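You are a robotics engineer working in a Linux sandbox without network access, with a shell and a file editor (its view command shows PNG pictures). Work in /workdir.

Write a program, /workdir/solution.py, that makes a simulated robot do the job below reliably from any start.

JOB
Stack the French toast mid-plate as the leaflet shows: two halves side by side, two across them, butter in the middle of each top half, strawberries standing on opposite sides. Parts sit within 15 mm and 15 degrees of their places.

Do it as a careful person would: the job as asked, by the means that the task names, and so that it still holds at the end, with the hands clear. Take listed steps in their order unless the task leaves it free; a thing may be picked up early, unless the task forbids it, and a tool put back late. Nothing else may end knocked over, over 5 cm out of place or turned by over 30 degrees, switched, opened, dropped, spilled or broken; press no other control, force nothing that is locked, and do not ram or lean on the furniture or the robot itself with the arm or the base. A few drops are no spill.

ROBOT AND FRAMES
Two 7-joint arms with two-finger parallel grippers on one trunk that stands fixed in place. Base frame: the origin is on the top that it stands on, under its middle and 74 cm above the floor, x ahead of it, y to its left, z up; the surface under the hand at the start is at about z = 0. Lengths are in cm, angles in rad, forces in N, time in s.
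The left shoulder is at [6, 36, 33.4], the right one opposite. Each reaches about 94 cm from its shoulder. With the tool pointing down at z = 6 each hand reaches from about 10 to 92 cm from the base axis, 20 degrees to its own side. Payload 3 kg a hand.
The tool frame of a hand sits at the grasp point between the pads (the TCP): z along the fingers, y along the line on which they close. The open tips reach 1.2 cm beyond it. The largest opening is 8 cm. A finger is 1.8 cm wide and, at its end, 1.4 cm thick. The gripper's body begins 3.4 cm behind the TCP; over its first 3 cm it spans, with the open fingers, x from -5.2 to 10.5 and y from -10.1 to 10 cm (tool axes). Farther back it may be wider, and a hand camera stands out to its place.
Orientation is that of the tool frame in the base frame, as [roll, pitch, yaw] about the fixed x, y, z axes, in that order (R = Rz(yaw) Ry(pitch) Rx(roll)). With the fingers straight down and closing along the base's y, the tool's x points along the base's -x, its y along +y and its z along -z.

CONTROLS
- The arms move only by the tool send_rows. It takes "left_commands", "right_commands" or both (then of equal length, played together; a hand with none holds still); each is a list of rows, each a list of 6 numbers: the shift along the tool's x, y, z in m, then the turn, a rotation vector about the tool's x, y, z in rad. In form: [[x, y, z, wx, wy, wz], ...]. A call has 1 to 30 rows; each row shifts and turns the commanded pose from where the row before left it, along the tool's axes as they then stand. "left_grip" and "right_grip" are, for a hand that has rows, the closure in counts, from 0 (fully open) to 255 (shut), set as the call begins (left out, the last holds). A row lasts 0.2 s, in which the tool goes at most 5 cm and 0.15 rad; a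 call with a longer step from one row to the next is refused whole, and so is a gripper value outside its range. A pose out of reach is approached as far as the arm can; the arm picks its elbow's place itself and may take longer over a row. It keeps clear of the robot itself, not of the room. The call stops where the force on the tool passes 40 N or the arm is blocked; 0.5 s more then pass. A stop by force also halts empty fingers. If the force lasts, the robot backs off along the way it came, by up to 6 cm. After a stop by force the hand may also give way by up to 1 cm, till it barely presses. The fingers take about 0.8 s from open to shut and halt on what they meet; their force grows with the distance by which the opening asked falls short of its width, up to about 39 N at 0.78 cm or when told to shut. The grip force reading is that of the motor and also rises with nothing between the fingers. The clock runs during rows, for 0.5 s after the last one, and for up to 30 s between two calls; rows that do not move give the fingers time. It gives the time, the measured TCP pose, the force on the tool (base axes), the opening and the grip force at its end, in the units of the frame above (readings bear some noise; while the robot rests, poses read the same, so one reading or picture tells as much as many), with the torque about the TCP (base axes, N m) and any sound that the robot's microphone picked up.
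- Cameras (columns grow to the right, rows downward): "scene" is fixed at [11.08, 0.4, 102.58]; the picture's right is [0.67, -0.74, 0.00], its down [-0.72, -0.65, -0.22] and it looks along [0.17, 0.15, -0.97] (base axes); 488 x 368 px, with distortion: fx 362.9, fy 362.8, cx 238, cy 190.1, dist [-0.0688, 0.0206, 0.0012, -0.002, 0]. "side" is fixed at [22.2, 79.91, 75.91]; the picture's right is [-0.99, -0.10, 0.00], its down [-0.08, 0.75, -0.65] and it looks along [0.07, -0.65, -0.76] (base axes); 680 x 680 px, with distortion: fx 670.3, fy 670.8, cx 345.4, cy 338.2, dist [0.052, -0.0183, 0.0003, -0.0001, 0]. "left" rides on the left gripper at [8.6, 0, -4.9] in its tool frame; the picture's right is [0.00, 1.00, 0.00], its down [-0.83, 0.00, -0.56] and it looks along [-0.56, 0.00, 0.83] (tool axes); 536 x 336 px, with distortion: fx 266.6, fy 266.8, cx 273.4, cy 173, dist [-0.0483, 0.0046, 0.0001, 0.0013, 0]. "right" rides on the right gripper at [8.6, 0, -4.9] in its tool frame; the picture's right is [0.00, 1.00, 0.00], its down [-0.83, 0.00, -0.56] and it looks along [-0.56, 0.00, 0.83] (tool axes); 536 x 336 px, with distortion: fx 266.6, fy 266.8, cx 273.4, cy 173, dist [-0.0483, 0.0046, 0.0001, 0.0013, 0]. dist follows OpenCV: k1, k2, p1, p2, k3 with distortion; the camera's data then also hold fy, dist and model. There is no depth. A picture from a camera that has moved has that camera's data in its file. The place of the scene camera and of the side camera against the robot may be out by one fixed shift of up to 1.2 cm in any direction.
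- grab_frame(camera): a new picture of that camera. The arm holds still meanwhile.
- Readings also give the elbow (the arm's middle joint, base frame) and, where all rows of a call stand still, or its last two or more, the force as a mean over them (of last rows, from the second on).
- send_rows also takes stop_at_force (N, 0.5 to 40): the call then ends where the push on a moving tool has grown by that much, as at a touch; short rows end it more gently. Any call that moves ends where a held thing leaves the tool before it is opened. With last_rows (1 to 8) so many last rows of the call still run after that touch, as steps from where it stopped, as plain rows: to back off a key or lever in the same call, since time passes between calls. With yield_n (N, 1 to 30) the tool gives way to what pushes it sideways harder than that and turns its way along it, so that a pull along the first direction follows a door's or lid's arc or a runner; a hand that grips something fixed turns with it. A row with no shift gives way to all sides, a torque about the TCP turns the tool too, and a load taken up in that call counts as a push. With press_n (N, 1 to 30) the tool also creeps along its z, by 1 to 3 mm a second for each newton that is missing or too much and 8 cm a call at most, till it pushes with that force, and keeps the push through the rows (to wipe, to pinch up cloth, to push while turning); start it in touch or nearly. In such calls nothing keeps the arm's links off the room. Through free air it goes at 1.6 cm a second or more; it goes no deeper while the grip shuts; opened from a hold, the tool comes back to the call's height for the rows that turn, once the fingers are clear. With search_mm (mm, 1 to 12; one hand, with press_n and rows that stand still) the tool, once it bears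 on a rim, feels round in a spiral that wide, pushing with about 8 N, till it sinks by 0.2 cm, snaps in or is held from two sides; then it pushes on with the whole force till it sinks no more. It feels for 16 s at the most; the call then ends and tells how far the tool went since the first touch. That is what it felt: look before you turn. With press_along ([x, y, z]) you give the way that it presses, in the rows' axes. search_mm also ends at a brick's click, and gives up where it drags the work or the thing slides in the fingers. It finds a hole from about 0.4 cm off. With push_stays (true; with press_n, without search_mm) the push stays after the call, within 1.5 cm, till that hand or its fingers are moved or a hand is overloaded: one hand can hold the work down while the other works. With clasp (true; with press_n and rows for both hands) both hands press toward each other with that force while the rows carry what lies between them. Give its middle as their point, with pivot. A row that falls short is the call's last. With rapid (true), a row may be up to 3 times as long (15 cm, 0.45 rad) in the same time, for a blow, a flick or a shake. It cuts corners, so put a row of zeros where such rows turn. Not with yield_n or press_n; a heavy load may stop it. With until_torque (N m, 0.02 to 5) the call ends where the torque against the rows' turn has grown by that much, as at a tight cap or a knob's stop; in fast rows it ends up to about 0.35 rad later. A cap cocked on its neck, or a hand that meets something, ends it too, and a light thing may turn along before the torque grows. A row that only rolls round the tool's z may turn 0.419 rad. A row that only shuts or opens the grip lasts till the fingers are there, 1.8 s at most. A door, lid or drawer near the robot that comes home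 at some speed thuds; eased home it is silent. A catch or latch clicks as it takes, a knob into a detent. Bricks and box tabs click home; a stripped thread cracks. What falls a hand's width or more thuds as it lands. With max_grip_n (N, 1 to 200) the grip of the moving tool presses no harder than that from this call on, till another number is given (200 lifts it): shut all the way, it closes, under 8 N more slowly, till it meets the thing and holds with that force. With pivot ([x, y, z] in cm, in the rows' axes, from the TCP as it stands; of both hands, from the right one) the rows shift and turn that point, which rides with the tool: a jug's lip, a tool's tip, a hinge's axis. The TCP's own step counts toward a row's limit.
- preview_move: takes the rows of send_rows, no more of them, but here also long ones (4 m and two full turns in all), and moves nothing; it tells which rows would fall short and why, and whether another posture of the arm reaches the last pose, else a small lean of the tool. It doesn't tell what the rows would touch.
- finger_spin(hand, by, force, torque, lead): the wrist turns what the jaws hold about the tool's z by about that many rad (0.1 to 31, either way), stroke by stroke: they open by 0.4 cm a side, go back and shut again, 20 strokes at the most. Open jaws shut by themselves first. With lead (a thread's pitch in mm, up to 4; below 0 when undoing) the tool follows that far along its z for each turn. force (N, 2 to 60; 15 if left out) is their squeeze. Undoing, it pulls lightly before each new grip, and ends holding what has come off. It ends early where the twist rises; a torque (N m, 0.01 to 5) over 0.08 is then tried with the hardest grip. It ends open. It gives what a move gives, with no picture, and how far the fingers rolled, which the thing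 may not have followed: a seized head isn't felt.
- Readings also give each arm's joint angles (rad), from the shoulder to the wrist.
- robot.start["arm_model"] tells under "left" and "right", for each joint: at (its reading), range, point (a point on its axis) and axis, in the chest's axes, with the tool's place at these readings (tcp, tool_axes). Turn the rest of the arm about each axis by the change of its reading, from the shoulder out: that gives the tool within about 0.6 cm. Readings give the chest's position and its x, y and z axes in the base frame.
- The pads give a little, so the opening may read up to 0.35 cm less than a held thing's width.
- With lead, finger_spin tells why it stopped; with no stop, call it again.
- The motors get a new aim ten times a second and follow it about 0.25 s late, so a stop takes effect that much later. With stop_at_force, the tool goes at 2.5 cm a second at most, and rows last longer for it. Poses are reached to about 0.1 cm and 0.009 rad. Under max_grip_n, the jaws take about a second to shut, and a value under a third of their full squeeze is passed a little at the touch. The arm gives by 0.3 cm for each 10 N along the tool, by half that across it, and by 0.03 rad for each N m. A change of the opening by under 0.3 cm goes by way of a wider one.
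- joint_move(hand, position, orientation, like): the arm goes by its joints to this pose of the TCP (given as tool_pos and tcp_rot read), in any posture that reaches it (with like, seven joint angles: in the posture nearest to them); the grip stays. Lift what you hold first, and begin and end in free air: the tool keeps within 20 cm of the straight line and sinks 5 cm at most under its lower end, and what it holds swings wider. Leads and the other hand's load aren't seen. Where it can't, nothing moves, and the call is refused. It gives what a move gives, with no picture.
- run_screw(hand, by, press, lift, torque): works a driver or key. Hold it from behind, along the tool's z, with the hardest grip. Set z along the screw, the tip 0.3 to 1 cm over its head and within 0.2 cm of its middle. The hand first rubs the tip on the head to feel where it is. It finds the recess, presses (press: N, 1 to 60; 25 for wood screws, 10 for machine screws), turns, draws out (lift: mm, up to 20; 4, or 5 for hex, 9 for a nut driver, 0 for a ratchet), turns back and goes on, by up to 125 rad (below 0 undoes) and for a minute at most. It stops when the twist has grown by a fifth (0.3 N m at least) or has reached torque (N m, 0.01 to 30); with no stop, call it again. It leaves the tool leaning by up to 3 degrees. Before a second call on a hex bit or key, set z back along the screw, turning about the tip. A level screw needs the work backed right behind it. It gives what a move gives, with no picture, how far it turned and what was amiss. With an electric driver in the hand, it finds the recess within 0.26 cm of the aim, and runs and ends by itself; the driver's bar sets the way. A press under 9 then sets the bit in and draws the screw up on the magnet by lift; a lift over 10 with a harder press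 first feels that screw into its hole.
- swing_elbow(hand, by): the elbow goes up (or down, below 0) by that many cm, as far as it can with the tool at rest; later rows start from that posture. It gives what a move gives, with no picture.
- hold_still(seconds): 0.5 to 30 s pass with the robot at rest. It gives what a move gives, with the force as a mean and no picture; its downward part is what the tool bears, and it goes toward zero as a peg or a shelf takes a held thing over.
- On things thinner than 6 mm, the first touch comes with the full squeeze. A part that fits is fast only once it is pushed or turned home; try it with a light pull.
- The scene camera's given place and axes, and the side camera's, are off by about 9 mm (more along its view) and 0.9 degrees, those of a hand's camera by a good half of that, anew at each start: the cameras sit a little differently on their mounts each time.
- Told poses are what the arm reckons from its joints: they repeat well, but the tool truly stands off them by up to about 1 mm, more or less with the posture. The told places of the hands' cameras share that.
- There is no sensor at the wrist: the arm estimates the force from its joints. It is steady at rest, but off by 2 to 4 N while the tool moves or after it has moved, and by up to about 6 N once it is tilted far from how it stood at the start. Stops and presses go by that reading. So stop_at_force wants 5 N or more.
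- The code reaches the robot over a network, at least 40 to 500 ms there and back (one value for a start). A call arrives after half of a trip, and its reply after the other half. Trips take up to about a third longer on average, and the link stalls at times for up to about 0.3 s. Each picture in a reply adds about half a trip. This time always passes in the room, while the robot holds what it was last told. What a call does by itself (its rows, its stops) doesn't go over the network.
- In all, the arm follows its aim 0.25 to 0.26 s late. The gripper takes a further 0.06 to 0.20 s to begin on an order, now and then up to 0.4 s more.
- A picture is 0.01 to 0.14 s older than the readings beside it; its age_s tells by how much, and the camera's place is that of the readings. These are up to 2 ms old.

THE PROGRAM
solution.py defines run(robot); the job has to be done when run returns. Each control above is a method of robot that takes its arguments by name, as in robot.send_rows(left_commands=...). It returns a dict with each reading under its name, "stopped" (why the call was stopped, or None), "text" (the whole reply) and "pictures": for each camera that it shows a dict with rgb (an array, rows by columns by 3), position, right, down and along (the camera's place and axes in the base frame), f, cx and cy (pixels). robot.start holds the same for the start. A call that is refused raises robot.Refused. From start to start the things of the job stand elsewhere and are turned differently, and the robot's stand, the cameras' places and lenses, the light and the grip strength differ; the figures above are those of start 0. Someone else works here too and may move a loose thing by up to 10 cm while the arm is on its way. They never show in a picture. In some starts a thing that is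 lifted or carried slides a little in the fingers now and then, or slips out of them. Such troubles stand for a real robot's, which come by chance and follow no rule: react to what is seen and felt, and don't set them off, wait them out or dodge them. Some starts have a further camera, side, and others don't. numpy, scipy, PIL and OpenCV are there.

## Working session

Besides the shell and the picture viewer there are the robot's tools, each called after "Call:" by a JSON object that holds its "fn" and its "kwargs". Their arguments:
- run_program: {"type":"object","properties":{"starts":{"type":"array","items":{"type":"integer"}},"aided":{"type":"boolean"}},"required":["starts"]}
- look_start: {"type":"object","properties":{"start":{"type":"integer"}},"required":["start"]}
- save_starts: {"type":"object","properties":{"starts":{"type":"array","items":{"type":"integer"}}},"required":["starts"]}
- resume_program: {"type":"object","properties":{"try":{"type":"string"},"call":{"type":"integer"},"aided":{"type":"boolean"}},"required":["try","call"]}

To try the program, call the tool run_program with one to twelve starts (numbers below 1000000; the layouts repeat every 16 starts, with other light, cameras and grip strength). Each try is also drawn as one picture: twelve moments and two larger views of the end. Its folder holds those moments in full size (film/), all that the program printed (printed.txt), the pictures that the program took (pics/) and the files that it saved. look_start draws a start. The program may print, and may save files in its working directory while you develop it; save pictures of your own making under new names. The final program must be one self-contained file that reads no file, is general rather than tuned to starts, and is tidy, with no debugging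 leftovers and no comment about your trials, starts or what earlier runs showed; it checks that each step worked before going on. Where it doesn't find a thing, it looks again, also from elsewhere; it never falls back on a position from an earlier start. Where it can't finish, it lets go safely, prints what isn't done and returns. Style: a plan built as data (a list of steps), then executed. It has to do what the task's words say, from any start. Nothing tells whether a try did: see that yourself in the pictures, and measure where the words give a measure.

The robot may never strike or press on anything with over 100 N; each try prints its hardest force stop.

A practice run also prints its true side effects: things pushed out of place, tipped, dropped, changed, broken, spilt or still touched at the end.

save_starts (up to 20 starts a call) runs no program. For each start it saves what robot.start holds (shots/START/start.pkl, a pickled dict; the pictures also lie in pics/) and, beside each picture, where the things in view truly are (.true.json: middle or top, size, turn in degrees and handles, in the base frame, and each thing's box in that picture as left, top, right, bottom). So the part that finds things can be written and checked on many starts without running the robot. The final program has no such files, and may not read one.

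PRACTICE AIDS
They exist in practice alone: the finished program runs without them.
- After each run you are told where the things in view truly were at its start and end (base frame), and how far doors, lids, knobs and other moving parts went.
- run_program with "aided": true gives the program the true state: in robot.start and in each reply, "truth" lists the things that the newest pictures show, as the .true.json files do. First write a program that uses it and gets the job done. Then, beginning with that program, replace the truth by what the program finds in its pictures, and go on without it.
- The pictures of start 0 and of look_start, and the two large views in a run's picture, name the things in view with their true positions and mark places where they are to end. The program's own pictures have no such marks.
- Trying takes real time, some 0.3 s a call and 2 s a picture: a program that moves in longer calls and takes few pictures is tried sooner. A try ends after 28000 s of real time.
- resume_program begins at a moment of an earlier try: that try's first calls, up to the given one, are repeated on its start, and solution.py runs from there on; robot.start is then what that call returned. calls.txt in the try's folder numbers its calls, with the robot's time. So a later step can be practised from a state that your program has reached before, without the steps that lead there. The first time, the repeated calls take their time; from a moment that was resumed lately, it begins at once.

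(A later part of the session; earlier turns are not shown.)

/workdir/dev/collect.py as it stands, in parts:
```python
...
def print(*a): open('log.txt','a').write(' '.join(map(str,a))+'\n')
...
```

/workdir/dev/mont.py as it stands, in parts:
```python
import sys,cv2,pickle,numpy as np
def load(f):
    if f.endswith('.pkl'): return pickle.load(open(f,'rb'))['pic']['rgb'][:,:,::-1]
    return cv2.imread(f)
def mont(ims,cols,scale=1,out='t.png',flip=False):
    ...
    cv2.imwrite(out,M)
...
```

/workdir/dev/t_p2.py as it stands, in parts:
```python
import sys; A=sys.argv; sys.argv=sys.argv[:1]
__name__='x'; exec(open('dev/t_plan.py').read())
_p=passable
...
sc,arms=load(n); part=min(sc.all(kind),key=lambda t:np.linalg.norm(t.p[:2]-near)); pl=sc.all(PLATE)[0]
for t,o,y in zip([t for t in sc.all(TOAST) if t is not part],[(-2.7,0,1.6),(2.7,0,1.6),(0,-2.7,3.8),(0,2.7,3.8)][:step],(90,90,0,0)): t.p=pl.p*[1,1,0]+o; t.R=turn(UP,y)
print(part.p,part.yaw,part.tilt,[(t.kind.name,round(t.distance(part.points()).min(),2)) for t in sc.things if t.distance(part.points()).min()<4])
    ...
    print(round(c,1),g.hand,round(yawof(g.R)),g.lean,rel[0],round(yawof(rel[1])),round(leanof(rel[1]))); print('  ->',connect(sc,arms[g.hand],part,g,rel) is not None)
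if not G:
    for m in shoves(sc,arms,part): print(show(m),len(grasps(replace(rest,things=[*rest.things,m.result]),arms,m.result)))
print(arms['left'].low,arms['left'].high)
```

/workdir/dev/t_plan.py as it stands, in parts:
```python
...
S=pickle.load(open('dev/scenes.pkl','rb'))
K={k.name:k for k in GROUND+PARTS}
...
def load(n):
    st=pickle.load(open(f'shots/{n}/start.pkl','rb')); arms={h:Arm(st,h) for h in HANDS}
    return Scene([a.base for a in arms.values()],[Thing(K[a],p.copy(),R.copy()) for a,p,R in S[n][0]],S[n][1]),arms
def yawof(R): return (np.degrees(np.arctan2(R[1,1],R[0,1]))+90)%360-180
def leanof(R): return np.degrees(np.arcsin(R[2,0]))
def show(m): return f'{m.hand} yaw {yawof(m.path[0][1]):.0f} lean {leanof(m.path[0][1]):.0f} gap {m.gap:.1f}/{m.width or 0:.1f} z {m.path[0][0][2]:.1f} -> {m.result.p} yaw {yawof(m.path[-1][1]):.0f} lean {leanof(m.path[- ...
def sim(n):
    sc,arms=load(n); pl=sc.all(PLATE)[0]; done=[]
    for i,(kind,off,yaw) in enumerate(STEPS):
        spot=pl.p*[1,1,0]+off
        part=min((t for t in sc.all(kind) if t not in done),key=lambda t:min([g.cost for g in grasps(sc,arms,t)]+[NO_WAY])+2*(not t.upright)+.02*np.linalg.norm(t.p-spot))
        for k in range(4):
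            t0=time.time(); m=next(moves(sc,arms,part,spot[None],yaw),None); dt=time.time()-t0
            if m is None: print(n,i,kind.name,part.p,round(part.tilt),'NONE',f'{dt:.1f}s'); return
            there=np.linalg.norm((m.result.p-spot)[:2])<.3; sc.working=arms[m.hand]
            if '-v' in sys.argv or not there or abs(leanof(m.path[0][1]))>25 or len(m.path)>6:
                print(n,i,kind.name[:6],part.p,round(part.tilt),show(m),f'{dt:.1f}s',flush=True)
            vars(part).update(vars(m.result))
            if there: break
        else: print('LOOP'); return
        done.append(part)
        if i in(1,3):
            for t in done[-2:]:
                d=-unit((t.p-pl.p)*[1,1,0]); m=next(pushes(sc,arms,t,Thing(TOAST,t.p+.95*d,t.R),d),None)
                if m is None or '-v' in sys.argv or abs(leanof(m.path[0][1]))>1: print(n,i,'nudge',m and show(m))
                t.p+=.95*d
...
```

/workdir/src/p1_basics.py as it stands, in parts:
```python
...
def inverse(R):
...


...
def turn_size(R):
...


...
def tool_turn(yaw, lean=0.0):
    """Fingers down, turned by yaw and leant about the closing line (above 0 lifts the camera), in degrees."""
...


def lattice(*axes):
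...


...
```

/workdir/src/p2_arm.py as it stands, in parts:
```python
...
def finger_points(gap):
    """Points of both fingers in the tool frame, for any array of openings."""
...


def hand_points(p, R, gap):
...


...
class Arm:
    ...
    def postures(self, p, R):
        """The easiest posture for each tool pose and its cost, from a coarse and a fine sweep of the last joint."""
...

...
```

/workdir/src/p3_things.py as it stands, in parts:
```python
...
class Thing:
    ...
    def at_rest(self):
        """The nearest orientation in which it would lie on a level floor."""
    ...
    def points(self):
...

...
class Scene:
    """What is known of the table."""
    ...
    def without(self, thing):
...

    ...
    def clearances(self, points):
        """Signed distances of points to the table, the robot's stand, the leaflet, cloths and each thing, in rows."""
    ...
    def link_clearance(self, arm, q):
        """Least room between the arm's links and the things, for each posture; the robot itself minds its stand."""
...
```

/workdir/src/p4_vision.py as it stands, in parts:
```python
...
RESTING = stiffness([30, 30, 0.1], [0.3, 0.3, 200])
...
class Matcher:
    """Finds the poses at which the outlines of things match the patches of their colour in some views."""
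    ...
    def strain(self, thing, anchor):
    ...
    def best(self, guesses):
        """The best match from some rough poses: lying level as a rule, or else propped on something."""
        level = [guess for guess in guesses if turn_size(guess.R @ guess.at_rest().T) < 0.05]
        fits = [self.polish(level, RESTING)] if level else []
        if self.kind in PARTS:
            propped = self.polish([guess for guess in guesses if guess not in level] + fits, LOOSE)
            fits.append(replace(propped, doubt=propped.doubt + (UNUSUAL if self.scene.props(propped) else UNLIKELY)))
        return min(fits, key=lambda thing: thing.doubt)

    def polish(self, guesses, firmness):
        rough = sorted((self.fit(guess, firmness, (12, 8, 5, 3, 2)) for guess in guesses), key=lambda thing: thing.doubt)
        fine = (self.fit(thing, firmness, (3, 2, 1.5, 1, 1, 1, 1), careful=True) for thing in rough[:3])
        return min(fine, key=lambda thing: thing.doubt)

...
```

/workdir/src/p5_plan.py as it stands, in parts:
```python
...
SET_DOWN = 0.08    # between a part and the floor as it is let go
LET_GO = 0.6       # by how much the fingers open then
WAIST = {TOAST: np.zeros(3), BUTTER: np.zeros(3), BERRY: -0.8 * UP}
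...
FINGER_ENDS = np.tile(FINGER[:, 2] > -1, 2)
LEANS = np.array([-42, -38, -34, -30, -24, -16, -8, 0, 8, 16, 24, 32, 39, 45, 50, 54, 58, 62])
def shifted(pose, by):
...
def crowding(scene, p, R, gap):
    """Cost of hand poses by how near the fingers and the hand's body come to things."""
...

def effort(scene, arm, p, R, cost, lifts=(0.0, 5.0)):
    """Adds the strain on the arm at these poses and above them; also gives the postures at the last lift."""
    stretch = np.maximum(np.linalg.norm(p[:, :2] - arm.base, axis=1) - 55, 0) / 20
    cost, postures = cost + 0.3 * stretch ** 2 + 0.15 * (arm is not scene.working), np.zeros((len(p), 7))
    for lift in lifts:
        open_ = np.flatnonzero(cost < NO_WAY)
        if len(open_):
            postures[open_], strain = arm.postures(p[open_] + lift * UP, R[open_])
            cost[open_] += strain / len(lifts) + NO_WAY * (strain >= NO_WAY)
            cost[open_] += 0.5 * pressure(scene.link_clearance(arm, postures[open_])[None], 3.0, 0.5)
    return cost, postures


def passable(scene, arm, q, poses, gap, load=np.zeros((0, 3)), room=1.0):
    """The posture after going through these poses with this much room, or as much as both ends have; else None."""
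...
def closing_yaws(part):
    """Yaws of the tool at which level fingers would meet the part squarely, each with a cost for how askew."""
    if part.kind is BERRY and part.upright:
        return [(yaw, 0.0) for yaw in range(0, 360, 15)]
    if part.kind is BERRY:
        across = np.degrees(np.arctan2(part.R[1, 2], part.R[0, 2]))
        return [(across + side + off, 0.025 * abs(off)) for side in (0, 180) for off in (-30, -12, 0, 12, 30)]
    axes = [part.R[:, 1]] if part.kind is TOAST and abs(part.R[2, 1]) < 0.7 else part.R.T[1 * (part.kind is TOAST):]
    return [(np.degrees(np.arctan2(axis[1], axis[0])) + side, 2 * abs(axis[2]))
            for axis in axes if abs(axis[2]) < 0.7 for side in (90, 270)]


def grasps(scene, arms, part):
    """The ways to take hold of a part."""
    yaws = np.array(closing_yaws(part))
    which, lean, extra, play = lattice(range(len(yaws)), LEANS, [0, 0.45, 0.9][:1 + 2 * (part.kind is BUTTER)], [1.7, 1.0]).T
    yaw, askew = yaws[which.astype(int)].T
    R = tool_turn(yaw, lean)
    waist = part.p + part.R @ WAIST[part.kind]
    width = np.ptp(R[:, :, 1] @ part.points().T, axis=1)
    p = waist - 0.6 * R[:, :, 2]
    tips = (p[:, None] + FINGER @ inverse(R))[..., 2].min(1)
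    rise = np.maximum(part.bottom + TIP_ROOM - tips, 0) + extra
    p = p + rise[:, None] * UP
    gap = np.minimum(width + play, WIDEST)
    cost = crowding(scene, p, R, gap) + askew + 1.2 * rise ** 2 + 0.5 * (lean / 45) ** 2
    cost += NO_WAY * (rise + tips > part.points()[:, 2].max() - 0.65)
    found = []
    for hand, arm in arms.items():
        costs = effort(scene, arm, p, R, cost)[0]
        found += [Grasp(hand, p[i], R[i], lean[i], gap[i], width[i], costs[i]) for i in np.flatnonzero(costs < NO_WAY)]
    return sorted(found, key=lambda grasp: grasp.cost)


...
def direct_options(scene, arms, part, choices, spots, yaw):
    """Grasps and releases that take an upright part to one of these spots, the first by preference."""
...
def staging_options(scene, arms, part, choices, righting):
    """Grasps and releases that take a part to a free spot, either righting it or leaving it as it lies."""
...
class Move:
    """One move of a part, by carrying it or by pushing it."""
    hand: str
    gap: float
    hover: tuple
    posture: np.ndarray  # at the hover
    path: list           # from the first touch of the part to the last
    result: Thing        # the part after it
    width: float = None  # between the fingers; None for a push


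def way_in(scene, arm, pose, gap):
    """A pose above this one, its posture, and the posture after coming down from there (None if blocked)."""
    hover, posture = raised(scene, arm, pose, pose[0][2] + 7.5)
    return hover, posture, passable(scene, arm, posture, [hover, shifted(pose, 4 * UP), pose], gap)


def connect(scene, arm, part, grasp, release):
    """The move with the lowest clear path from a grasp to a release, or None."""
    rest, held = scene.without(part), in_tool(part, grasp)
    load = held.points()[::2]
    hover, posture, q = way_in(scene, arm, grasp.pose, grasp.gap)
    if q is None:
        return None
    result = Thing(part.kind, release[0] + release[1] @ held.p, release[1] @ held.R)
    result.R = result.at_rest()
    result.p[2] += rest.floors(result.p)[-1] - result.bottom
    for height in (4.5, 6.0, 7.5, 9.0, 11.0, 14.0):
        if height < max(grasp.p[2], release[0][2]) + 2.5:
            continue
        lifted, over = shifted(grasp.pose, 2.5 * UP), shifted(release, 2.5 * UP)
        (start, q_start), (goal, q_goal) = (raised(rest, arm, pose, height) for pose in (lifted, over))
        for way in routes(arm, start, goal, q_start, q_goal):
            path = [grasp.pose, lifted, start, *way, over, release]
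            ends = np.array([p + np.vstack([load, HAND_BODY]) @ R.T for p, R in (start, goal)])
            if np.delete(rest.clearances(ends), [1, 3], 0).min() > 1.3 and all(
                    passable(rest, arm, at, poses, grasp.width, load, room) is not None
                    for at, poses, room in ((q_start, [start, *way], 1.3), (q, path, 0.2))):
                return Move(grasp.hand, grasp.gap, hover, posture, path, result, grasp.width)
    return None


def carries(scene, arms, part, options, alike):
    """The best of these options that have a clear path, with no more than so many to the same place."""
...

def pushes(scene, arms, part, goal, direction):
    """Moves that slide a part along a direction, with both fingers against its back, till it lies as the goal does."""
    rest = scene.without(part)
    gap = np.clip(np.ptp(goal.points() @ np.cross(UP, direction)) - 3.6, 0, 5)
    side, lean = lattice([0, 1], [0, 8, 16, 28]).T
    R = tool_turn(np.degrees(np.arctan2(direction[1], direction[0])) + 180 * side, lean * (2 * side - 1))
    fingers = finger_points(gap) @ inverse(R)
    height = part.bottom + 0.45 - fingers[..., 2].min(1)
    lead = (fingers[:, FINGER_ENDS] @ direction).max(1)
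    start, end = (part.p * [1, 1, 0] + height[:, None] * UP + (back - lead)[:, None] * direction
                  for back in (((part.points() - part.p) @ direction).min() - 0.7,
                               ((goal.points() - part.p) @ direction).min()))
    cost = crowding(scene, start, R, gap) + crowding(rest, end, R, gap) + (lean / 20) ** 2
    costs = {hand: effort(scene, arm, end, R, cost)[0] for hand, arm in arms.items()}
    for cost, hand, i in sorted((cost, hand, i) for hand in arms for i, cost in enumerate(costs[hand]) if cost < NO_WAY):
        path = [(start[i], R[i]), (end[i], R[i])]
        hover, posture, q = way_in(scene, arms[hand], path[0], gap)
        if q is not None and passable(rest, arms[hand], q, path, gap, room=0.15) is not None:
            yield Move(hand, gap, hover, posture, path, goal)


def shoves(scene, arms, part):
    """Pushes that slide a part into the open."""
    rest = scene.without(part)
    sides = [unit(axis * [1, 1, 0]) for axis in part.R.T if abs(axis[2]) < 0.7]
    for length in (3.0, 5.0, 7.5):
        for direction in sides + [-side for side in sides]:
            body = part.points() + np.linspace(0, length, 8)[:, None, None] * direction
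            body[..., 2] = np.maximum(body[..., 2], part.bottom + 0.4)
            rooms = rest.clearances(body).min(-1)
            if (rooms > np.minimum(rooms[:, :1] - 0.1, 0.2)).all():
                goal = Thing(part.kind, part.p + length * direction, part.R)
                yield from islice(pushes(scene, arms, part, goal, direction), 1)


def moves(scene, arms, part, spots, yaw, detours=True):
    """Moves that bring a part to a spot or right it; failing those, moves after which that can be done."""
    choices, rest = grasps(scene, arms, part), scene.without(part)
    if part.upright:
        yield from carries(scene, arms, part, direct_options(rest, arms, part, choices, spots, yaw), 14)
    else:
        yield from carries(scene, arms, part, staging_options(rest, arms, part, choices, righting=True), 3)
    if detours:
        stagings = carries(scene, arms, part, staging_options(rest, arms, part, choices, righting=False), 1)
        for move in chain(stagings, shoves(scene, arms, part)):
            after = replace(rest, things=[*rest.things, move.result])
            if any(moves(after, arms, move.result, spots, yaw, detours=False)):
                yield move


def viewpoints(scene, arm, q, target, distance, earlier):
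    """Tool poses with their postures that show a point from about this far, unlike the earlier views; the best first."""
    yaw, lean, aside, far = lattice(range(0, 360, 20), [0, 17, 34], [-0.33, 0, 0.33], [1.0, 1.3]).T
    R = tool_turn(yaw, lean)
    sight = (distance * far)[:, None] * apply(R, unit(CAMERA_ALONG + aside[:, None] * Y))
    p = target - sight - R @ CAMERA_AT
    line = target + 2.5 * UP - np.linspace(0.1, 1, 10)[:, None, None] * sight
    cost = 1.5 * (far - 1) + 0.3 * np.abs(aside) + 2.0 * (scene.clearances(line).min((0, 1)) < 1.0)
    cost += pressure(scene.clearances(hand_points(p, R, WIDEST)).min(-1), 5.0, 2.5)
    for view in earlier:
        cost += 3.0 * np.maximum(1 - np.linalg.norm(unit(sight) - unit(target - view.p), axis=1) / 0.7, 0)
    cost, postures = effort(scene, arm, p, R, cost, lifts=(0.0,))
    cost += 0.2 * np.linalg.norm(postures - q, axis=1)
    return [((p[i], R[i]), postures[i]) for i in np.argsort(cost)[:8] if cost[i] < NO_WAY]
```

```bash
cd /workdir; python3 - <<'E'
s=open('dev/t_p2.py').read()
s=s.replace("[(-2.7,0,1.6),(2.7,0,1.6),(0,-2.7,3.8),(0,2.7,3.8)]","[(-3.65 if step==1 else -2.7,0,1.6),(2.7,0,1.6),(0,-3.65 if step==3 else -2.7,3.8),(0,2.7,3.8)]")
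s+='''
if not G:
    print(part.R)
    for yaw,_ in closing_yaws(part):
        for lean in LEANS[::2]:
            R=tool_turn(yaw,lean)[None]; p=part.p[None]+.3*UP-.6*R[:,:,2]; w=np.ptp(R[0,:,1]@part.points().T)
            rows=sc.clearances(hand_points(p,R,w+1)); nf=2*len(FINGER); f,b=rows[:,0,:nf].min(-1),rows[:,0,nf:].min(-1)
            o=[]
            for h,a in arms.items():
                q,c=a.postures(p,R); o.append((round(c[0],1),round(sc.link_clearance(a,q)[0],1)))
            print(round(yaw),lean,round(w,1),f.argmin(),round(f.min(),2),b.argmin(),round(b.min(),2),o)
'''
open('dev/t_p2.py','w').write(s)
E
for a in "8 3 28.6 42.7 1" "8 1 36.5 50.6 1" "9 5 16.5 -33" ; do echo "== $a"; python3 dev/t_p2.py $a | sed 's/np.float64//g;s/np.int64//g;s/array//g'; done
```

```text
== 8 3 28.6 42.7 1
[28.58 42.71  1.56] 44.367716680157656 0.043616458615258036 [('pan', (-0.28)), ('toast half', (-0.19))]
10 [('l', 44, 16, (2.2)), ('l', -136, -16, (2.3)), ('l', 44, 16, (2.3)), ('l', -136, -16, (2.4)), ('r', -136, 16, (52.9)), ('r', -136, 16, (53.0)), ('r', -136, 8, (53.2)), ('r', -136, 8, (53.3)), ('r', 44, -8, (53.5)), ('r', 44, -8, (53.5))]
2.7 left 44 16.0 [32.15 17.25  4.46] 0 16
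     follow 1.0 [28.7  42.82  6.14] 4 [-0.08 -0.05 -0.24  2.99  0.25  0.46  0.22]
  -> False
[-2.6  -1.73 -1.7   0.6  -2.   -0.58 -3.65] [2.6  1.73 1.7  3.04 2.   3.12 2.08]
== 8 1 36.5 50.6 1
[36.49 50.64  1.56] 46.83038630624404 0.015166037906590055 [('pan', (-0.58)), ('toast half', (-0.19)), ('toast half', (1.22)), ('toast half', (3.34))]
20 [('l', 47, 0, (0.3)), ('l', -133, 0, (0.3)), ('l', 47, 0, (0.4)), ('l', -133, 0, (0.4)), ('l', 47, 8, (0.6)), ('l', 47, -8, (0.7)), ('l', -133, 8, (0.7)), ('l', 47, 8, (0.7)), ('l', -133, -8, (0.7)), ('l', 47, -8, (0.7)), ('l', -133, 8, (0.7)), ('l', -133, -8, (0.8))]
0.5 left -133 0.0 [35.63 13.6   2.28] -90 0
     room 1.3 [('pan', ([35.91, 25.46,  6.  ]), (-0.0))]
     room 1.3 [('pan', ([41.02, 28.84,  6.  ]), (-0.0))]
     follow 1.3 [36.21 38.3   7.5 ] 5 [-0.24 -0.    0.08  3.    0.    0.14 -2.28]
  -> True
[-2.6  -1.73 -1.7   0.6  -2.   -0.58 -3.65] [2.6  1.73 1.7  3.04 2.   3.12 2.08]
== 9 5 16.5 -33
[ 16.56 -32.83   1.33] -91.46757024602925 90.05321132484859 [('board', (1.21)), ('butter', (-0.06))]
0 []
[-2.6  -1.73 -1.7   0.6  -2.   -0.58 -3.65] [2.6  1.73 1.7  3.04 2.   3.12 2.08]
[[-0.03 -0.   -1.  ]
 [-1.    0.    0.03]
 [ 0.    1.   -0.  ]]
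-1 -42 2.6 1 -0.43 1 -5.85 [((0.5), (-6.8)), ((106.3), (-6.8))]
-1 -34 2.6 1 -0.0 1 -4.91 [((0.3), (-7.3)), ((108.4), (-7.4))]
-1 -24 2.6 1 0.36 1 -4.63 [((0.1), (-6.9)), ((112.1), (-6.9))]
-1 -8 2.6 12 0.5 1 -4.97 [((0.0), (-5.0)), ((110.2), (-5.0))]
-1 8 2.6 12 0.5 1 -4.91 [((0.0), (-1.5)), ((103.8), (-1.5))]
-1 24 2.6 12 0.5 1 -3.0 [((0.0), (-2.4)), ((102.7), (3.9))]
-1 39 2.6 12 0.5 1 -0.27 [((0.0), (1.8)), ((1.1), (1.0))]
-1 50 2.6 12 0.5 13 -0.36 [((0.1), (3.3)), ((0.1), (2.8))]
-1 58 2.6 12 0.5 13 -0.65 [((0.1), (2.1)), ((0.0), (2.1))]
179 -42 2.6 12 0.5 0 -0.66 [((0.0), (2.9)), ((0.9), (2.2))]
179 -34 2.6 12 0.5 6 -0.48 [((0.0), (0.3)), ((101.6), (-1.0))]
179 -24 2.6 12 0.5 1 0.69 [((0.0), (-2.2)), ((102.5), (3.7))]
179 -8 2.6 12 0.5 1 -1.02 [((0.0), (-1.5)), ((103.9), (-1.5))]
179 8 2.6 12 0.5 1 -2.88 [((0.0), (-5.0)), ((110.2), (-5.0))]
179 24 2.6 1 0.36 1 -4.63 [((0.0), (-6.9)), ((112.1), (-6.9))]
179 39 2.6 1 -0.27 1 -5.52 [((0.1), (-7.1)), ((107.0), (-7.1))]
179 50 2.6 1 -0.86 1 -6.61 [((0.1), (-6.4)), ((104.7), (-6.4))]
179 58 2.6 1 -1.19 1 -7.04 [((0.1), (-6.2)), ((102.8), (-6.2))]
269 -42 1.6 1 -0.44 1 -2.36 [((0.4), (2.7)), ((101.7), (-1.7))]
269 -34 1.6 1 -0.45 1 -2.94 [((0.0), (4.2)), ((102.4), (3.9))]
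269 -24 1.6 1 -0.44 1 -3.74 [((0.0), (1.5)), ((101.8), (0.5))]
269 -8 1.6 1 -0.44 1 -5.34 [((0.0), (-3.4)), ((105.2), (-3.4))]
269 8 1.6 1 -0.48 1 -6.85 [((0.0), (-5.0)), ((107.0), (-5.0))]
269 24 1.6 1 -0.54 1 -6.39 [((0.0), (-5.9)), ((104.9), (-2.9))]
269 39 1.6 1 -0.94 1 -6.77 [((inf), (18.5)), ((2.2), (0.1))]
269 50 1.6 1 -1.14 1 -6.43 [((inf), (18.5)), ((102.0), (-1.2))]
269 58 1.6 1 -1.3 1 -6.92 [((inf), (18.5)), ((1.0), (0.7))]
449 -42 1.6 1 -1.05 1 -6.93 [((inf), (18.5)), ((101.7), (1.2))]
449 -34 1.6 1 -0.77 1 -6.81 [((inf), (18.5)), ((102.2), (-1.6))]
449 -24 1.6 1 -0.54 1 -6.39 [((0.1), (-5.6)), ((104.5), (-2.9))]
449 -8 1.6 1 -0.48 1 -6.85 [((0.0), (-5.0)), ((107.2), (-5.0))]
449 8 1.6 1 -0.44 1 -5.34 [((0.0), (-3.4)), ((105.2), (-3.4))]
449 24 1.6 1 -0.44 1 -3.74 [((0.0), (1.5)), ((101.8), (0.3))]
449 39 1.6 1 -0.44 1 -2.57 [((0.2), (3.8)), ((102.2), (-2.1))]
449 50 1.6 1 -0.44 1 -1.81 [((102.3), (1.7)), ((0.7), (0.7))]
449 58 1.6 6 -0.46 1 -1.3 [((103.3), (0.3)), ((0.2), (3.0))]
```

```bash
cd /workdir; python3 - <<'E'
s=open('src/p5_plan.py').read()
s=s.replace("lifts=(0.0, 5.0)","lifts=(0.0, LIFT + 0.5)")
s=s.replace("LET_GO = 0.6 ","LIFT = 2.5         # how far the hand goes straight up from a part\nLET_GO = 0.6 ")
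s=s.replace("shifted(pose, 4 * UP)","shifted(pose, LIFT * UP)").replace("+ 2.5:\n","+ LIFT:\n").replace("shifted(grasp.pose, 2.5 * UP), shifted(release, 2.5 * UP)","shifted(grasp.pose, LIFT * UP), shifted(release, LIFT * UP)")
s=s.replace('''    return [(np.degrees(np.arctan2(axis[1], axis[0])) + side, 2 * abs(axis[2]))
            for axis in axes if abs(axis[2]) < 0.7 for side in (90, 270)]
''','''    sides = [(90, 0.0), (270, 0.0)] + [(135, 1.5), (315, 1.5)] * (part.kind is BUTTER and bool(part.upright))
    return [(np.degrees(np.arctan2(axis[1], axis[0])) + side, 2 * abs(axis[2]) + cost)
            for axis in axes if abs(axis[2]) < 0.7 for side, cost in sides]
''')
s=s.replace('''    which, lean, extra, play = lattice(range(len(yaws)), LEANS, [0, 0.45, 0.9][:1 + 2 * (part.kind is BUTTER)], [1.7, 1.0]).T
''','''    extras, alongs = [0] if part.kind is BERRY else [0, 0.4, 0.8], [0, -1.6, 1.6] if part.kind is TOAST else [0]
    which, lean, extra, along, play = lattice(range(len(yaws)), LEANS, extras, alongs, [1.7, 1.0]).T
''')
s=s.replace("waist = part.p + part.R @ WAIST[part.kind]","waist = part.p + (WAIST[part.kind] + along[:, None] * X) @ part.R.T")
s=s.replace("+ 0.5 * (lean / 45) ** 2\n","+ 0.5 * (lean / 45) ** 2 + 0.4 * np.abs(along)\n")
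s=s.replace('''    """One move of a part, by carrying it or by pushing it."""
''','''    """One move of a part, by carrying it or by pushing it."""
    part: Thing
''')
s=s.replace("Move(grasp.hand,","Move(part, grasp.hand,")
a=s.index('def pushes'); b=s.index('def shoves')
s=s[:a]+'''def pushes(scene, arms, part, goal, direction):
    """Moves that slide a part along a direction, with both fingers against its back, till it lies as the goal does."""
    rest, across = scene.without(part), np.cross(UP, direction)
    widest = np.clip(np.ptp(goal.points() @ across) - 3.6, 0, 5)
    side, lean, share, aside = lattice([0, 1], [0, 8, 16, 28, 42], [1, 0], [0, -0.8, 0.8]).T
    R, gap = tool_turn(np.degrees(np.arctan2(direction[1], direction[0])) + 180 * side, lean * (2 * side - 1)), share * widest
    fingers = finger_points(gap) @ inverse(R)
    middle = part.p * [1, 1, 0] + aside[:, None] * across + (part.bottom + 0.45 - fingers[..., 2].min(1))[:, None] * UP
    lead = (fingers[:, FINGER_ENDS] @ direction).max(1)
    start, end = (middle + (((thing.points() - part.p) @ direction).min() - lead - run_up)[:, None] * direction
                  for thing, run_up in ((part, 0.8), (goal, 0)))
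    cost = crowding(scene, start, R, gap) + crowding(rest, end, R, gap) + (lean / 20) ** 2 + np.abs(aside) + 2 * (1 - share)
    costs = {hand: effort(scene, arm, end, R, cost)[0] for hand, arm in arms.items()}
    for cost, hand, i in sorted((cost, hand, i) for hand in arms for i, cost in enumerate(costs[hand]))[:10]:
        path = [(start[i], R[i]), (end[i], R[i])]
        hover, posture, q = way_in(scene, arms[hand], path[0], gap[i])
        if cost < NO_WAY and q is not None and passable(rest, arms[hand], q, path, gap[i], room=0.15) is not None:
            yield Move(part, hand, gap[i], hover, posture, path, goal)


'''+s[b:]
a=s.index('def moves('); b=s.index('def viewpoints')
s=s[:a]+'''def advances(scene, arms, part, spots, yaw):
    """Moves that bring a part to one of the spots or, if it is not upright, right it."""
    choices, rest = grasps(scene, arms, part), scene.without(part)
    if part.upright:
        return carries(scene, arms, part, direct_options(rest, arms, part, choices, spots, yaw), 14)
    return carries(scene, arms, part, staging_options(rest, arms, part, choices, righting=True), 3)


def stagings(scene, arms, part):
    """Moves that take a part, as it lies, to a free spot."""
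    return carries(scene, arms, part, staging_options(scene.without(part), arms, part, grasps(scene, arms, part), False), 1)


def detours(scene, arms, part, spots, yaw, loose):
    """Moves of a part, or of a loose one in its way, after which it can be advanced, or picked up if it now cannot."""
    def freed(scene, part):
        return any(advances(scene, arms, part, spots, yaw)) or stuck and any(stagings(scene, arms, part))

    stuck = not any(stagings(scene, arms, part))
    near = (other for other in loose if other is not part and np.linalg.norm(other.p - part.p) < 16)
    blockers = (other for other in near if freed(scene.without(other), part))
    for move in chain(islice(stagings(scene, arms, part), 5), shoves(scene, arms, part),
                      chain.from_iterable(islice(stagings(scene, arms, other), 8) for other in blockers)):
        after = replace(scene, things=[move.result if thing is move.part else thing for thing in scene.things])
        if freed(after, move.result if move.part is part else part):
            yield move


'''+s[b:]
open('src/p5_plan.py','w').write(s)

s=open('src/p4_vision.py').read()
s=s.replace('''        fits = [self.polish(level, RESTING)] if level else []
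''','''        fits = [self.settled(self.polish(level, RESTING))] if level else []
''')
s=s.replace('''    def polish(self''','''    def settled(self, thing):
        thing.R = thing.at_rest()
        thing.p = thing.p - self.strain(thing, None)[:3]
        return thing

    def polish(self''')
open('src/p4_vision.py','w').write(s)

s=open('dev/t_plan.py').read()
s=s.replace("m=next(moves(sc,arms,part,spot[None],yaw),None)","m=next(chain(advances(sc,arms,part,spot[None],yaw),detours(sc,arms,part,spot[None],yaw,[t for t in sc.all(*PARTS) if t not in done])),None)")
s=s.replace("vars(part).update","vars(m.part).update").replace("kind.name[:6],part.p,round(part.tilt),show","m.part.kind.name[:6],m.part.p,round(m.part.tilt),show")
s=s.replace("    return Scene([a.base for a in arms.values()],[Thing(K[a],p.copy(),R.copy()) for a,p,R in S[n][0]],S[n][1]),arms","""    sc=Scene([a.base for a in arms.values()],[Thing(K[a],p.copy(),R.copy()) for a,p,R in S[n][0]],S[n][1])
    for t in sc.things:
        if turn_size(t.R@t.at_rest().T)<.05: Matcher([],sc.without(t),t.kind).settled(t)
    return sc,arms""")
s=s.replace(" or len(m.path)>6:"," or m.path[0][0][2]-m.part.bottom>2.2:").replace("abs(leanof(m.path[0][1]))>1:","abs(leanof(m.path[0][1]))>10:").replace("range(4):\n            t0","range(5):\n            t0")
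open('dev/t_plan.py','w').write(s)
E
export OMP_NUM_THREADS=1; (timeout 560 python3 dev/t_plan.py 0 1 2 3 4 5 6 7 > /tmp/a.txt 2>&1 &  timeout 560 python3 dev/t_plan.py 13 12 8 9 10 11 14 15 > /tmp/b.txt 2>&1; wait); cat /tmp/a.txt /tmp/b.txt
```

```text
0 7 strawb [ 19.58 -25.19   1.41] 108 left yaw -90 lean -8 gap 4.9/3.2 z 2.2 -> [ 24.5  -17.5    2.61] yaw -90 lean -8 h 7.5 n 6 8.7s
0 7 strawb [ 24.5  -17.5    2.61] 108 left yaw 90 lean -38 gap 4.9/3.2 z 3.3 -> [ 27.5 -14.5   3. ] yaw 0 lean 54 h 7.5 n 22 4.5s
1 5 butter [ 23.14 -12.97   1.65] 41 left yaw -86 lean -16 gap 4.3/2.6 z 2.6 -> [ 24.5 -17.5   2. ] yaw -60 lean 16 h 6.0 n 6 4.0s
3 5 butter [18.43 -8.71  1.74] 33 left yaw 139 lean 0 gap 4.9/3.2 z 2.7 -> [ 21.5 -10.    2. ] yaw 120 lean -24 h 6.0 n 6 3.8s
3 7 strawb [ 24.09 -25.35   1.41] 108 left yaw -89 lean 0 gap 4.9/3.2 z 2.3 -> [ 24.5  -17.5    2.61] yaw -90 lean 0 h 7.5 n 6 8.3s
3 7 strawb [ 24.5  -17.5    2.61] 108 left yaw 90 lean -38 gap 4.9/3.2 z 3.3 -> [ 24.5 -17.5   3. ] yaw -60 lean 54 h 7.5 n 20 3.8s
4 7 strawb [ 16.23 -18.64   1.41] 108 left yaw 179 lean 0 gap 4.9/3.2 z 2.3 -> [ 23.   -17.5    2.61] yaw 180 lean 0 h 7.5 n 6 8.2s
4 7 strawb [ 23.   -17.5    2.61] 108 left yaw 180 lean 54 gap 4.9/3.2 z 3.2 -> [ 24.5 -17.5   3. ] yaw 180 lean -38 h 6.0 n 6 3.2s
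6 5 butter [ 32.18 -39.58   1.3 ] 90 right yaw -84 lean 39 gap 4.3/2.6 z 2.2 -> [ 36.5 -44.5   0.8] yaw 90 lean -30 h 6.0 n 6 4.1s
7 7 strawb [ 22.93 -36.     1.41] 108 left yaw 81 lean 39 gap 4.9/3.2 z 2.1 -> [ 24.5  -17.5    2.61] yaw -30 lean 39 h 6.0 n 21 9.2s
7 7 strawb [ 24.5  -17.5    2.61] 108 right yaw -30 lean -42 gap 4.9/3.2 z 3.3 -> [ 27.5 -17.5   3. ] yaw 120 lean 54 h 9.0 n 20 5.6s
13 3 toast half [19.48  7.41  1.1 ] 0 NONE 7.0s
12 5 butter [ 17.4 -50.9   0.8] 0 right yaw -134 lean 50 gap 3.6/2.6 z 2.1 -> [ 31.81 -13.57   5.7 ] yaw 0 lean 50 h 11.0 n 13 0.6s
12 7 strawb [ 24.48 -30.94   1.41] 108 left yaw -75 lean -8 gap 4.9/3.2 z 2.2 -> [38.    6.5   1.91] yaw -60 lean -8 h 11.0 n 6 11.8s
12 7 strawb [38.    6.5   1.91] 108 right yaw 120 lean 50 gap 4.9/3.2 z 2.5 -> [35.   9.5  2.3] yaw -150 lean -34 h 6.0 n 6 2.3s
8 7 strawb [17.49  0.07  1.41] 108 left yaw -66 lean 16 gap 4.9/3.2 z 2.2 -> [23.   -7.    2.61] yaw -60 lean 16 h 7.5 n 6 7.1s
8 7 strawb [23.   -7.    2.61] 108 right yaw -60 lean -38 gap 4.9/3.2 z 3.3 -> [24.5 -7.   3. ] yaw 120 lean 54 h 7.5 n 6 3.0s
9 5 strawb [ 21.93 -27.69   3.  ] 0 left yaw 180 lean 0 gap 4.9/3.2 z 2.8 -> [ 24.5 -20.5   3. ] yaw 180 lean 0 h 6.0 n 6 8.3s
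9 5 butter [ 16.56 -32.83   1.3 ] 90 left yaw -1 lean 45 gap 4.3/2.6 z 2.1 -> [ 20.  -14.5   0.8] yaw 150 lean -24 h 6.0 n 21 1.4s
15 5 butter [ 22.27 -22.81   1.48] 37 left yaw 98 lean -16 gap 4.3/2.6 z 2.5 -> [ 24.5 -17.5   2. ] yaw 120 lean 16 h 6.0 n 6 4.5s
```

```bash
cd /workdir; cat > dev/t_p3.py <<'E'
import sys; A=sys.argv; sys.argv=sys.argv[:1]
__name__='x'; exec(open('dev/t_plan.py').read())
sc,arms=load(13); part=min(sc.all(TOAST),key=lambda t:np.linalg.norm(t.p[:2]-(19,7))); rest=sc.without(part)
for d in (part.R[:,0],-part.R[:,0],part.R[:,1],-part.R[:,1]):
  for L in (3,5,7.5):
    goal=Thing(TOAST,part.p+L*d,part.R); body = part.points() + np.linspace(0, L, 8)[:, None, None] * d;  body[..., 2] = np.maximum(body[..., 2], part.bottom + 0.4)
    rooms = rest.clearances(body).min(-1)
    m=next(pushes(sc,arms,part,goal,d),None)
    print(d,L,rooms[5],m and show(m),len(grasps(replace(rest,things=[*rest.things,goal]),arms,goal)))
E
python3 dev/t_p3.py; python3 - <<'E'
import cv2,glob,pickle
import sys; sys.path.insert(0,'/workdir/dev')
import os; os.chdir('/workdir')
from mont import mont
d=pickle.load(open('runs/008_start13/data.pkl','rb'))
mont([v['pic']['rgb'][:,:,::-1] for v in d['views'] if v['hand']=='left'][:9],3,1,flip=True)
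E
```

```text
[-0.61  0.8  -0.  ] 3 [-1.18 -1.17 -1.14 -1.11 -1.06 -1.   -0.92 -0.83] None 0
[-0.61  0.8  -0.  ] 5 [-1.18 -1.15 -1.09 -1.   -0.86 -0.7  -0.5  -0.27] None 28
[-0.61  0.8  -0.  ] 7.5 [-1.18 -1.13 -1.   -0.79 -0.5  -0.14  0.27  0.73] None 134
[ 0.61 -0.8   0.  ] 3 [-1.18 -1.18 -1.16 -1.13 -1.09 -1.03 -0.97 -0.89] right yaw 127 lean 0 gap 1.3/0.0 z 1.6 -> [21.29  5.02  1.1 ] yaw 127 lean 0 h 1.6 n 2 0
[ 0.61 -0.8   0.  ] 5 [-1.18 -1.17 -1.12 -1.03 -0.92 -0.76 -0.57 -0.58] right yaw 127 lean 16 gap 1.3/0.0 z 1.9 -> [22.5   3.43  1.1 ] yaw 127 lean 16 h 1.9 n 2 0
[ 0.61 -0.8   0.  ] 7.5 [-1.18 -1.15 -1.03 -0.84 -0.57 -0.68 -0.92 -1.08] right yaw 127 lean 16 gap 0.0/0.0 z 1.9 -> [24.02  1.44  1.1 ] yaw 127 lean 16 h 1.9 n 2 0
[-0.8  -0.61  0.  ] 3 [-1.18 -0.75 -0.32  0.11  0.54  0.96  1.39  1.82] None 4
[-0.8  -0.61  0.  ] 5 [-1.18 -0.46  0.25  0.96  1.68  2.39  3.11  3.82] None 56
[-0.8  -0.61  0.  ] 7.5 [-1.18 -0.11  0.96  2.04  3.11  4.18  5.25  6.32] None 8
[ 0.8   0.61 -0.  ] 3 [-1.18 -1.61 -1.59 -1.39 -1.03 -0.67 -0.56 -0.89] right yaw -143 lean 8 gap 5.0/0.0 z 1.8 -> [21.87  9.23  1.1 ] yaw -143 lean 8 h 1.8 n 2 118
[ 0.8   0.61 -0.  ] 5 [-1.18 -1.66 -1.27 -0.67 -0.78 -1.33 -1.61 -1.64] None 62
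[ 0.8   0.61 -0.  ] 7.5 [-1.18 -1.58 -0.67 -1.05 -1.61 -1.64 -0.79 -0.93] None 0
```

View /workdir/t.png

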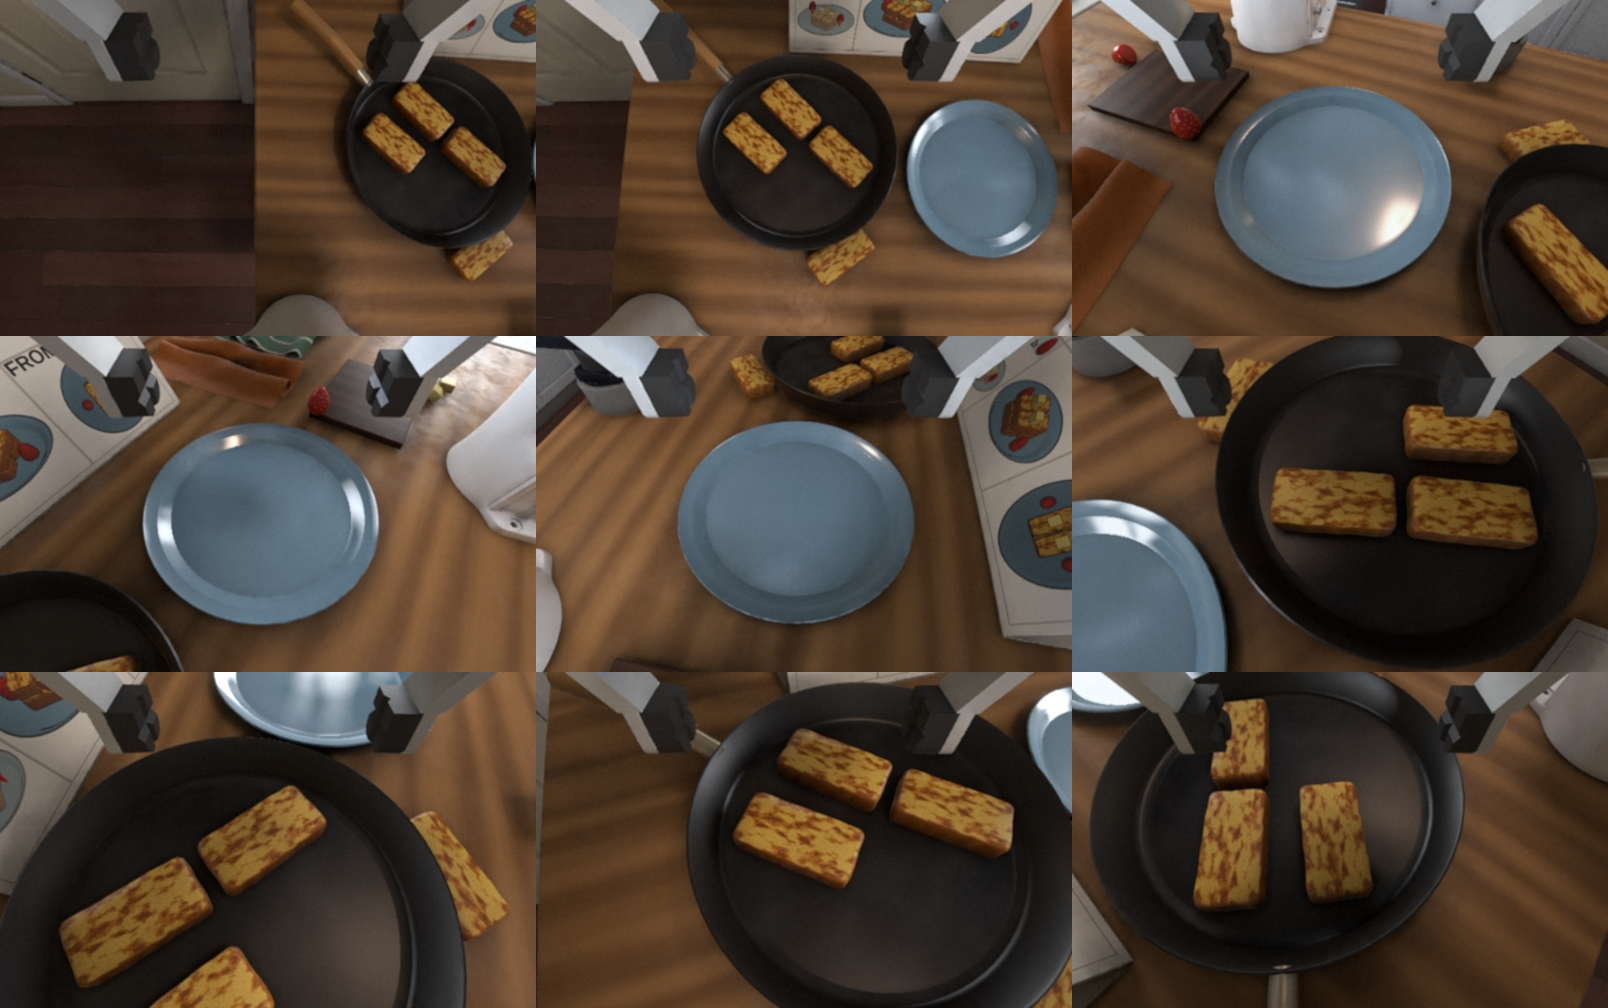

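```bash
cd /workdir; python3 - <<'E'
s=open('src/p5_plan.py').read()
a=s.index('def pushes'); b=s.index('def shoves')
s=s[:a]+'''def pushes(scene, arms, part, goal, direction):
    """Moves that slide a part along a direction till it lies as the goal does: with both fingers, or one's back."""
    rest, across = scene.without(part), np.cross(UP, direction)
    quarter, lean = lattice(range(4), LEANS).T
    R = tool_turn(np.degrees(np.arctan2(direction[1], direction[0])) + 90 * quarter, lean)
    gap = np.where(quarter % 2, 0, np.clip(np.ptp(goal.points() @ across) - 3.6, 0, 5))
    ends = finger_points(gap)[:, FINGER_ENDS] @ inverse(R)
    middle = (part.p * [1, 1, 0] - (ends @ across).mean(1)[:, None] * across
              + (part.bottom + 0.45 - ends[..., 2].min(1))[:, None] * UP)
    start, end = (middle + (((thing.points() - part.p) @ direction).min() - (ends @ direction).max(1) - run_up)[:, None]
                  * direction for thing, run_up in ((part, 0.8), (goal, 0)))
    cost = crowding(scene, start, R, gap) + crowding(rest, end, R, gap) + (lean / 20) ** 2 + 2 * (quarter % 2)
    cost += NO_WAY * (R[:, :, 2] @ direction < -0.01)
    costs = {hand: effort(scene, arm, end, R, cost)[0] for hand, arm in arms.items()}
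    for cost, hand, i in sorted((cost, hand, i) for hand in arms for i, cost in enumerate(costs[hand]))[:10]:
        path = [(start[i], R[i]), (end[i], R[i])]
        hover, posture, q = way_in(scene, arms[hand], path[0], gap[i])
        if cost < NO_WAY and q is not None and passable(rest, arms[hand], q, path, gap[i], room=0.15) is not None:
            yield Move(part, hand, gap[i], hover, posture, path, goal)


'''+s[b:]
open('src/p5_plan.py','w').write(s)
E
python3 dev/t_p3.py | head -3; python3 dev/t_plan.py 13 -v
```

```text
[-0.61  0.8  -0.  ] 3 [-1.18 -1.17 -1.14 -1.11 -1.06 -1.   -0.92 -0.83] right yaw -143 lean 8 gap 0.0/0.0 z 1.8 -> [17.66  9.8   1.1 ] yaw -143 lean 8 h 1.8 n 2 0
[-0.61  0.8  -0.  ] 5 [-1.18 -1.15 -1.09 -1.   -0.86 -0.7  -0.5  -0.27] right yaw -143 lean 8 gap 0.0/0.0 z 1.8 -> [16.45 11.39  1.1 ] yaw -143 lean 8 h 1.8 n 2 28
[-0.61  0.8  -0.  ] 7.5 [-1.18 -1.13 -1.   -0.79 -0.5  -0.14  0.27  0.73] right yaw -143 lean 8 gap 0.0/0.0 z 1.8 -> [14.94 13.38  1.1 ] yaw -143 lean 8 h 1.8 n 2 134
13 0 toast  [34.24  7.15  1.6 ] 0 left yaw -134 lean 0 gap 6.6/4.9 z 2.2 -> [ 27.55 -16.06   1.6 ] yaw -90 lean 0 h 7.5 n 6 0.9s
13 1 toast  [42.19 15.1   1.6 ] 0 left yaw -137 lean 0 gap 6.6/4.9 z 2.2 -> [ 34.85 -16.06   1.6 ] yaw -90 lean 0 h 7.5 n 6 1.2s
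13 1 nudge left yaw 0 lean 0 gap 5.0/0.0 z 2.1 -> [ 28.5  -16.06   1.6 ] yaw 0 lean 0 h 2.1 n 2
13 1 nudge left yaw 0 lean 0 gap 5.0/0.0 z 2.1 -> [ 33.9  -16.06   1.6 ] yaw 0 lean 0 h 2.1 n 2
13 2 toast  [36.48 20.74  1.6 ] 0 left yaw 46 lean 0 gap 6.6/4.9 z 2.2 -> [ 31.2  -19.71   3.8 ] yaw 0 lean 0 h 7.5 n 6 1.2s
13 3 toast  [19.48  7.41  1.1 ] 0 left yaw -143 lean 8 gap 0.0/0.0 z 1.8 -> [16.45 11.39  1.1 ] yaw -143 lean 8 h 1.8 n 2 6.2s
13 3 toast  [16.45 11.39  1.1 ] 0 right yaw 127 lean 8 gap 5.9/4.9 z 2.1 -> [ 31.2  -12.41   3.8 ] yaw 0 lean 8 h 9.0 n 6 0.6s
13 3 nudge left yaw -90 lean 8 gap 5.0/0.0 z 4.5 -> [ 31.2  -18.76   3.8 ] yaw -90 lean 8 h 4.5 n 2
13 3 nudge right yaw 90 lean 8 gap 5.0/0.0 z 4.5 -> [ 31.2  -13.36   3.8 ] yaw 90 lean 8 h 4.5 n 2
13 4 butter [ 15.6  -53.85   0.8 ] 0 right yaw -91 lean 32 gap 4.3/2.6 z 1.7 -> [ 31.2  -18.76   5.7 ] yaw 90 lean 32 h 11.0 n 14 0.9s
13 5 butter [ 17.55 -49.29   1.26] 30 right yaw 7 lean 39 gap 4.3/2.6 z 2.5 -> [ 27.5 -62.5   0.8] yaw -30 lean 50 h 7.5 n 6 1.7s
13 5 butter [ 27.5 -62.5   0.8] 0 right yaw -120 lean 0 gap 4.3/2.6 z 1.9 -> [ 31.2  -13.36   5.7 ] yaw -180 lean 0 h 11.0 n 21 1.7s
13 6 strawb [ 32.26 -34.84   3.  ] 0 right yaw 30 lean 24 gap 4.9/3.2 z 2.9 -> [ 31.2  -23.86   2.3 ] yaw -79 lean 24 h 7.5 n 6 2.3s
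13 7 strawb [ 22.67 -55.56   1.41] 108 right yaw 101 lean -30 gap 4.9/3.2 z 2.2 -> [ 30.5 -49.    3. ] yaw -120 lean 58 h 7.5 n 19 2.3s
13 7 strawb [ 30.5 -49.    3. ] 0 right yaw -30 lean 16 gap 4.9/3.2 z 2.9 -> [31.2  -8.26  2.3 ] yaw 90 lean 16 h 11.0 n 12 1.9s
```

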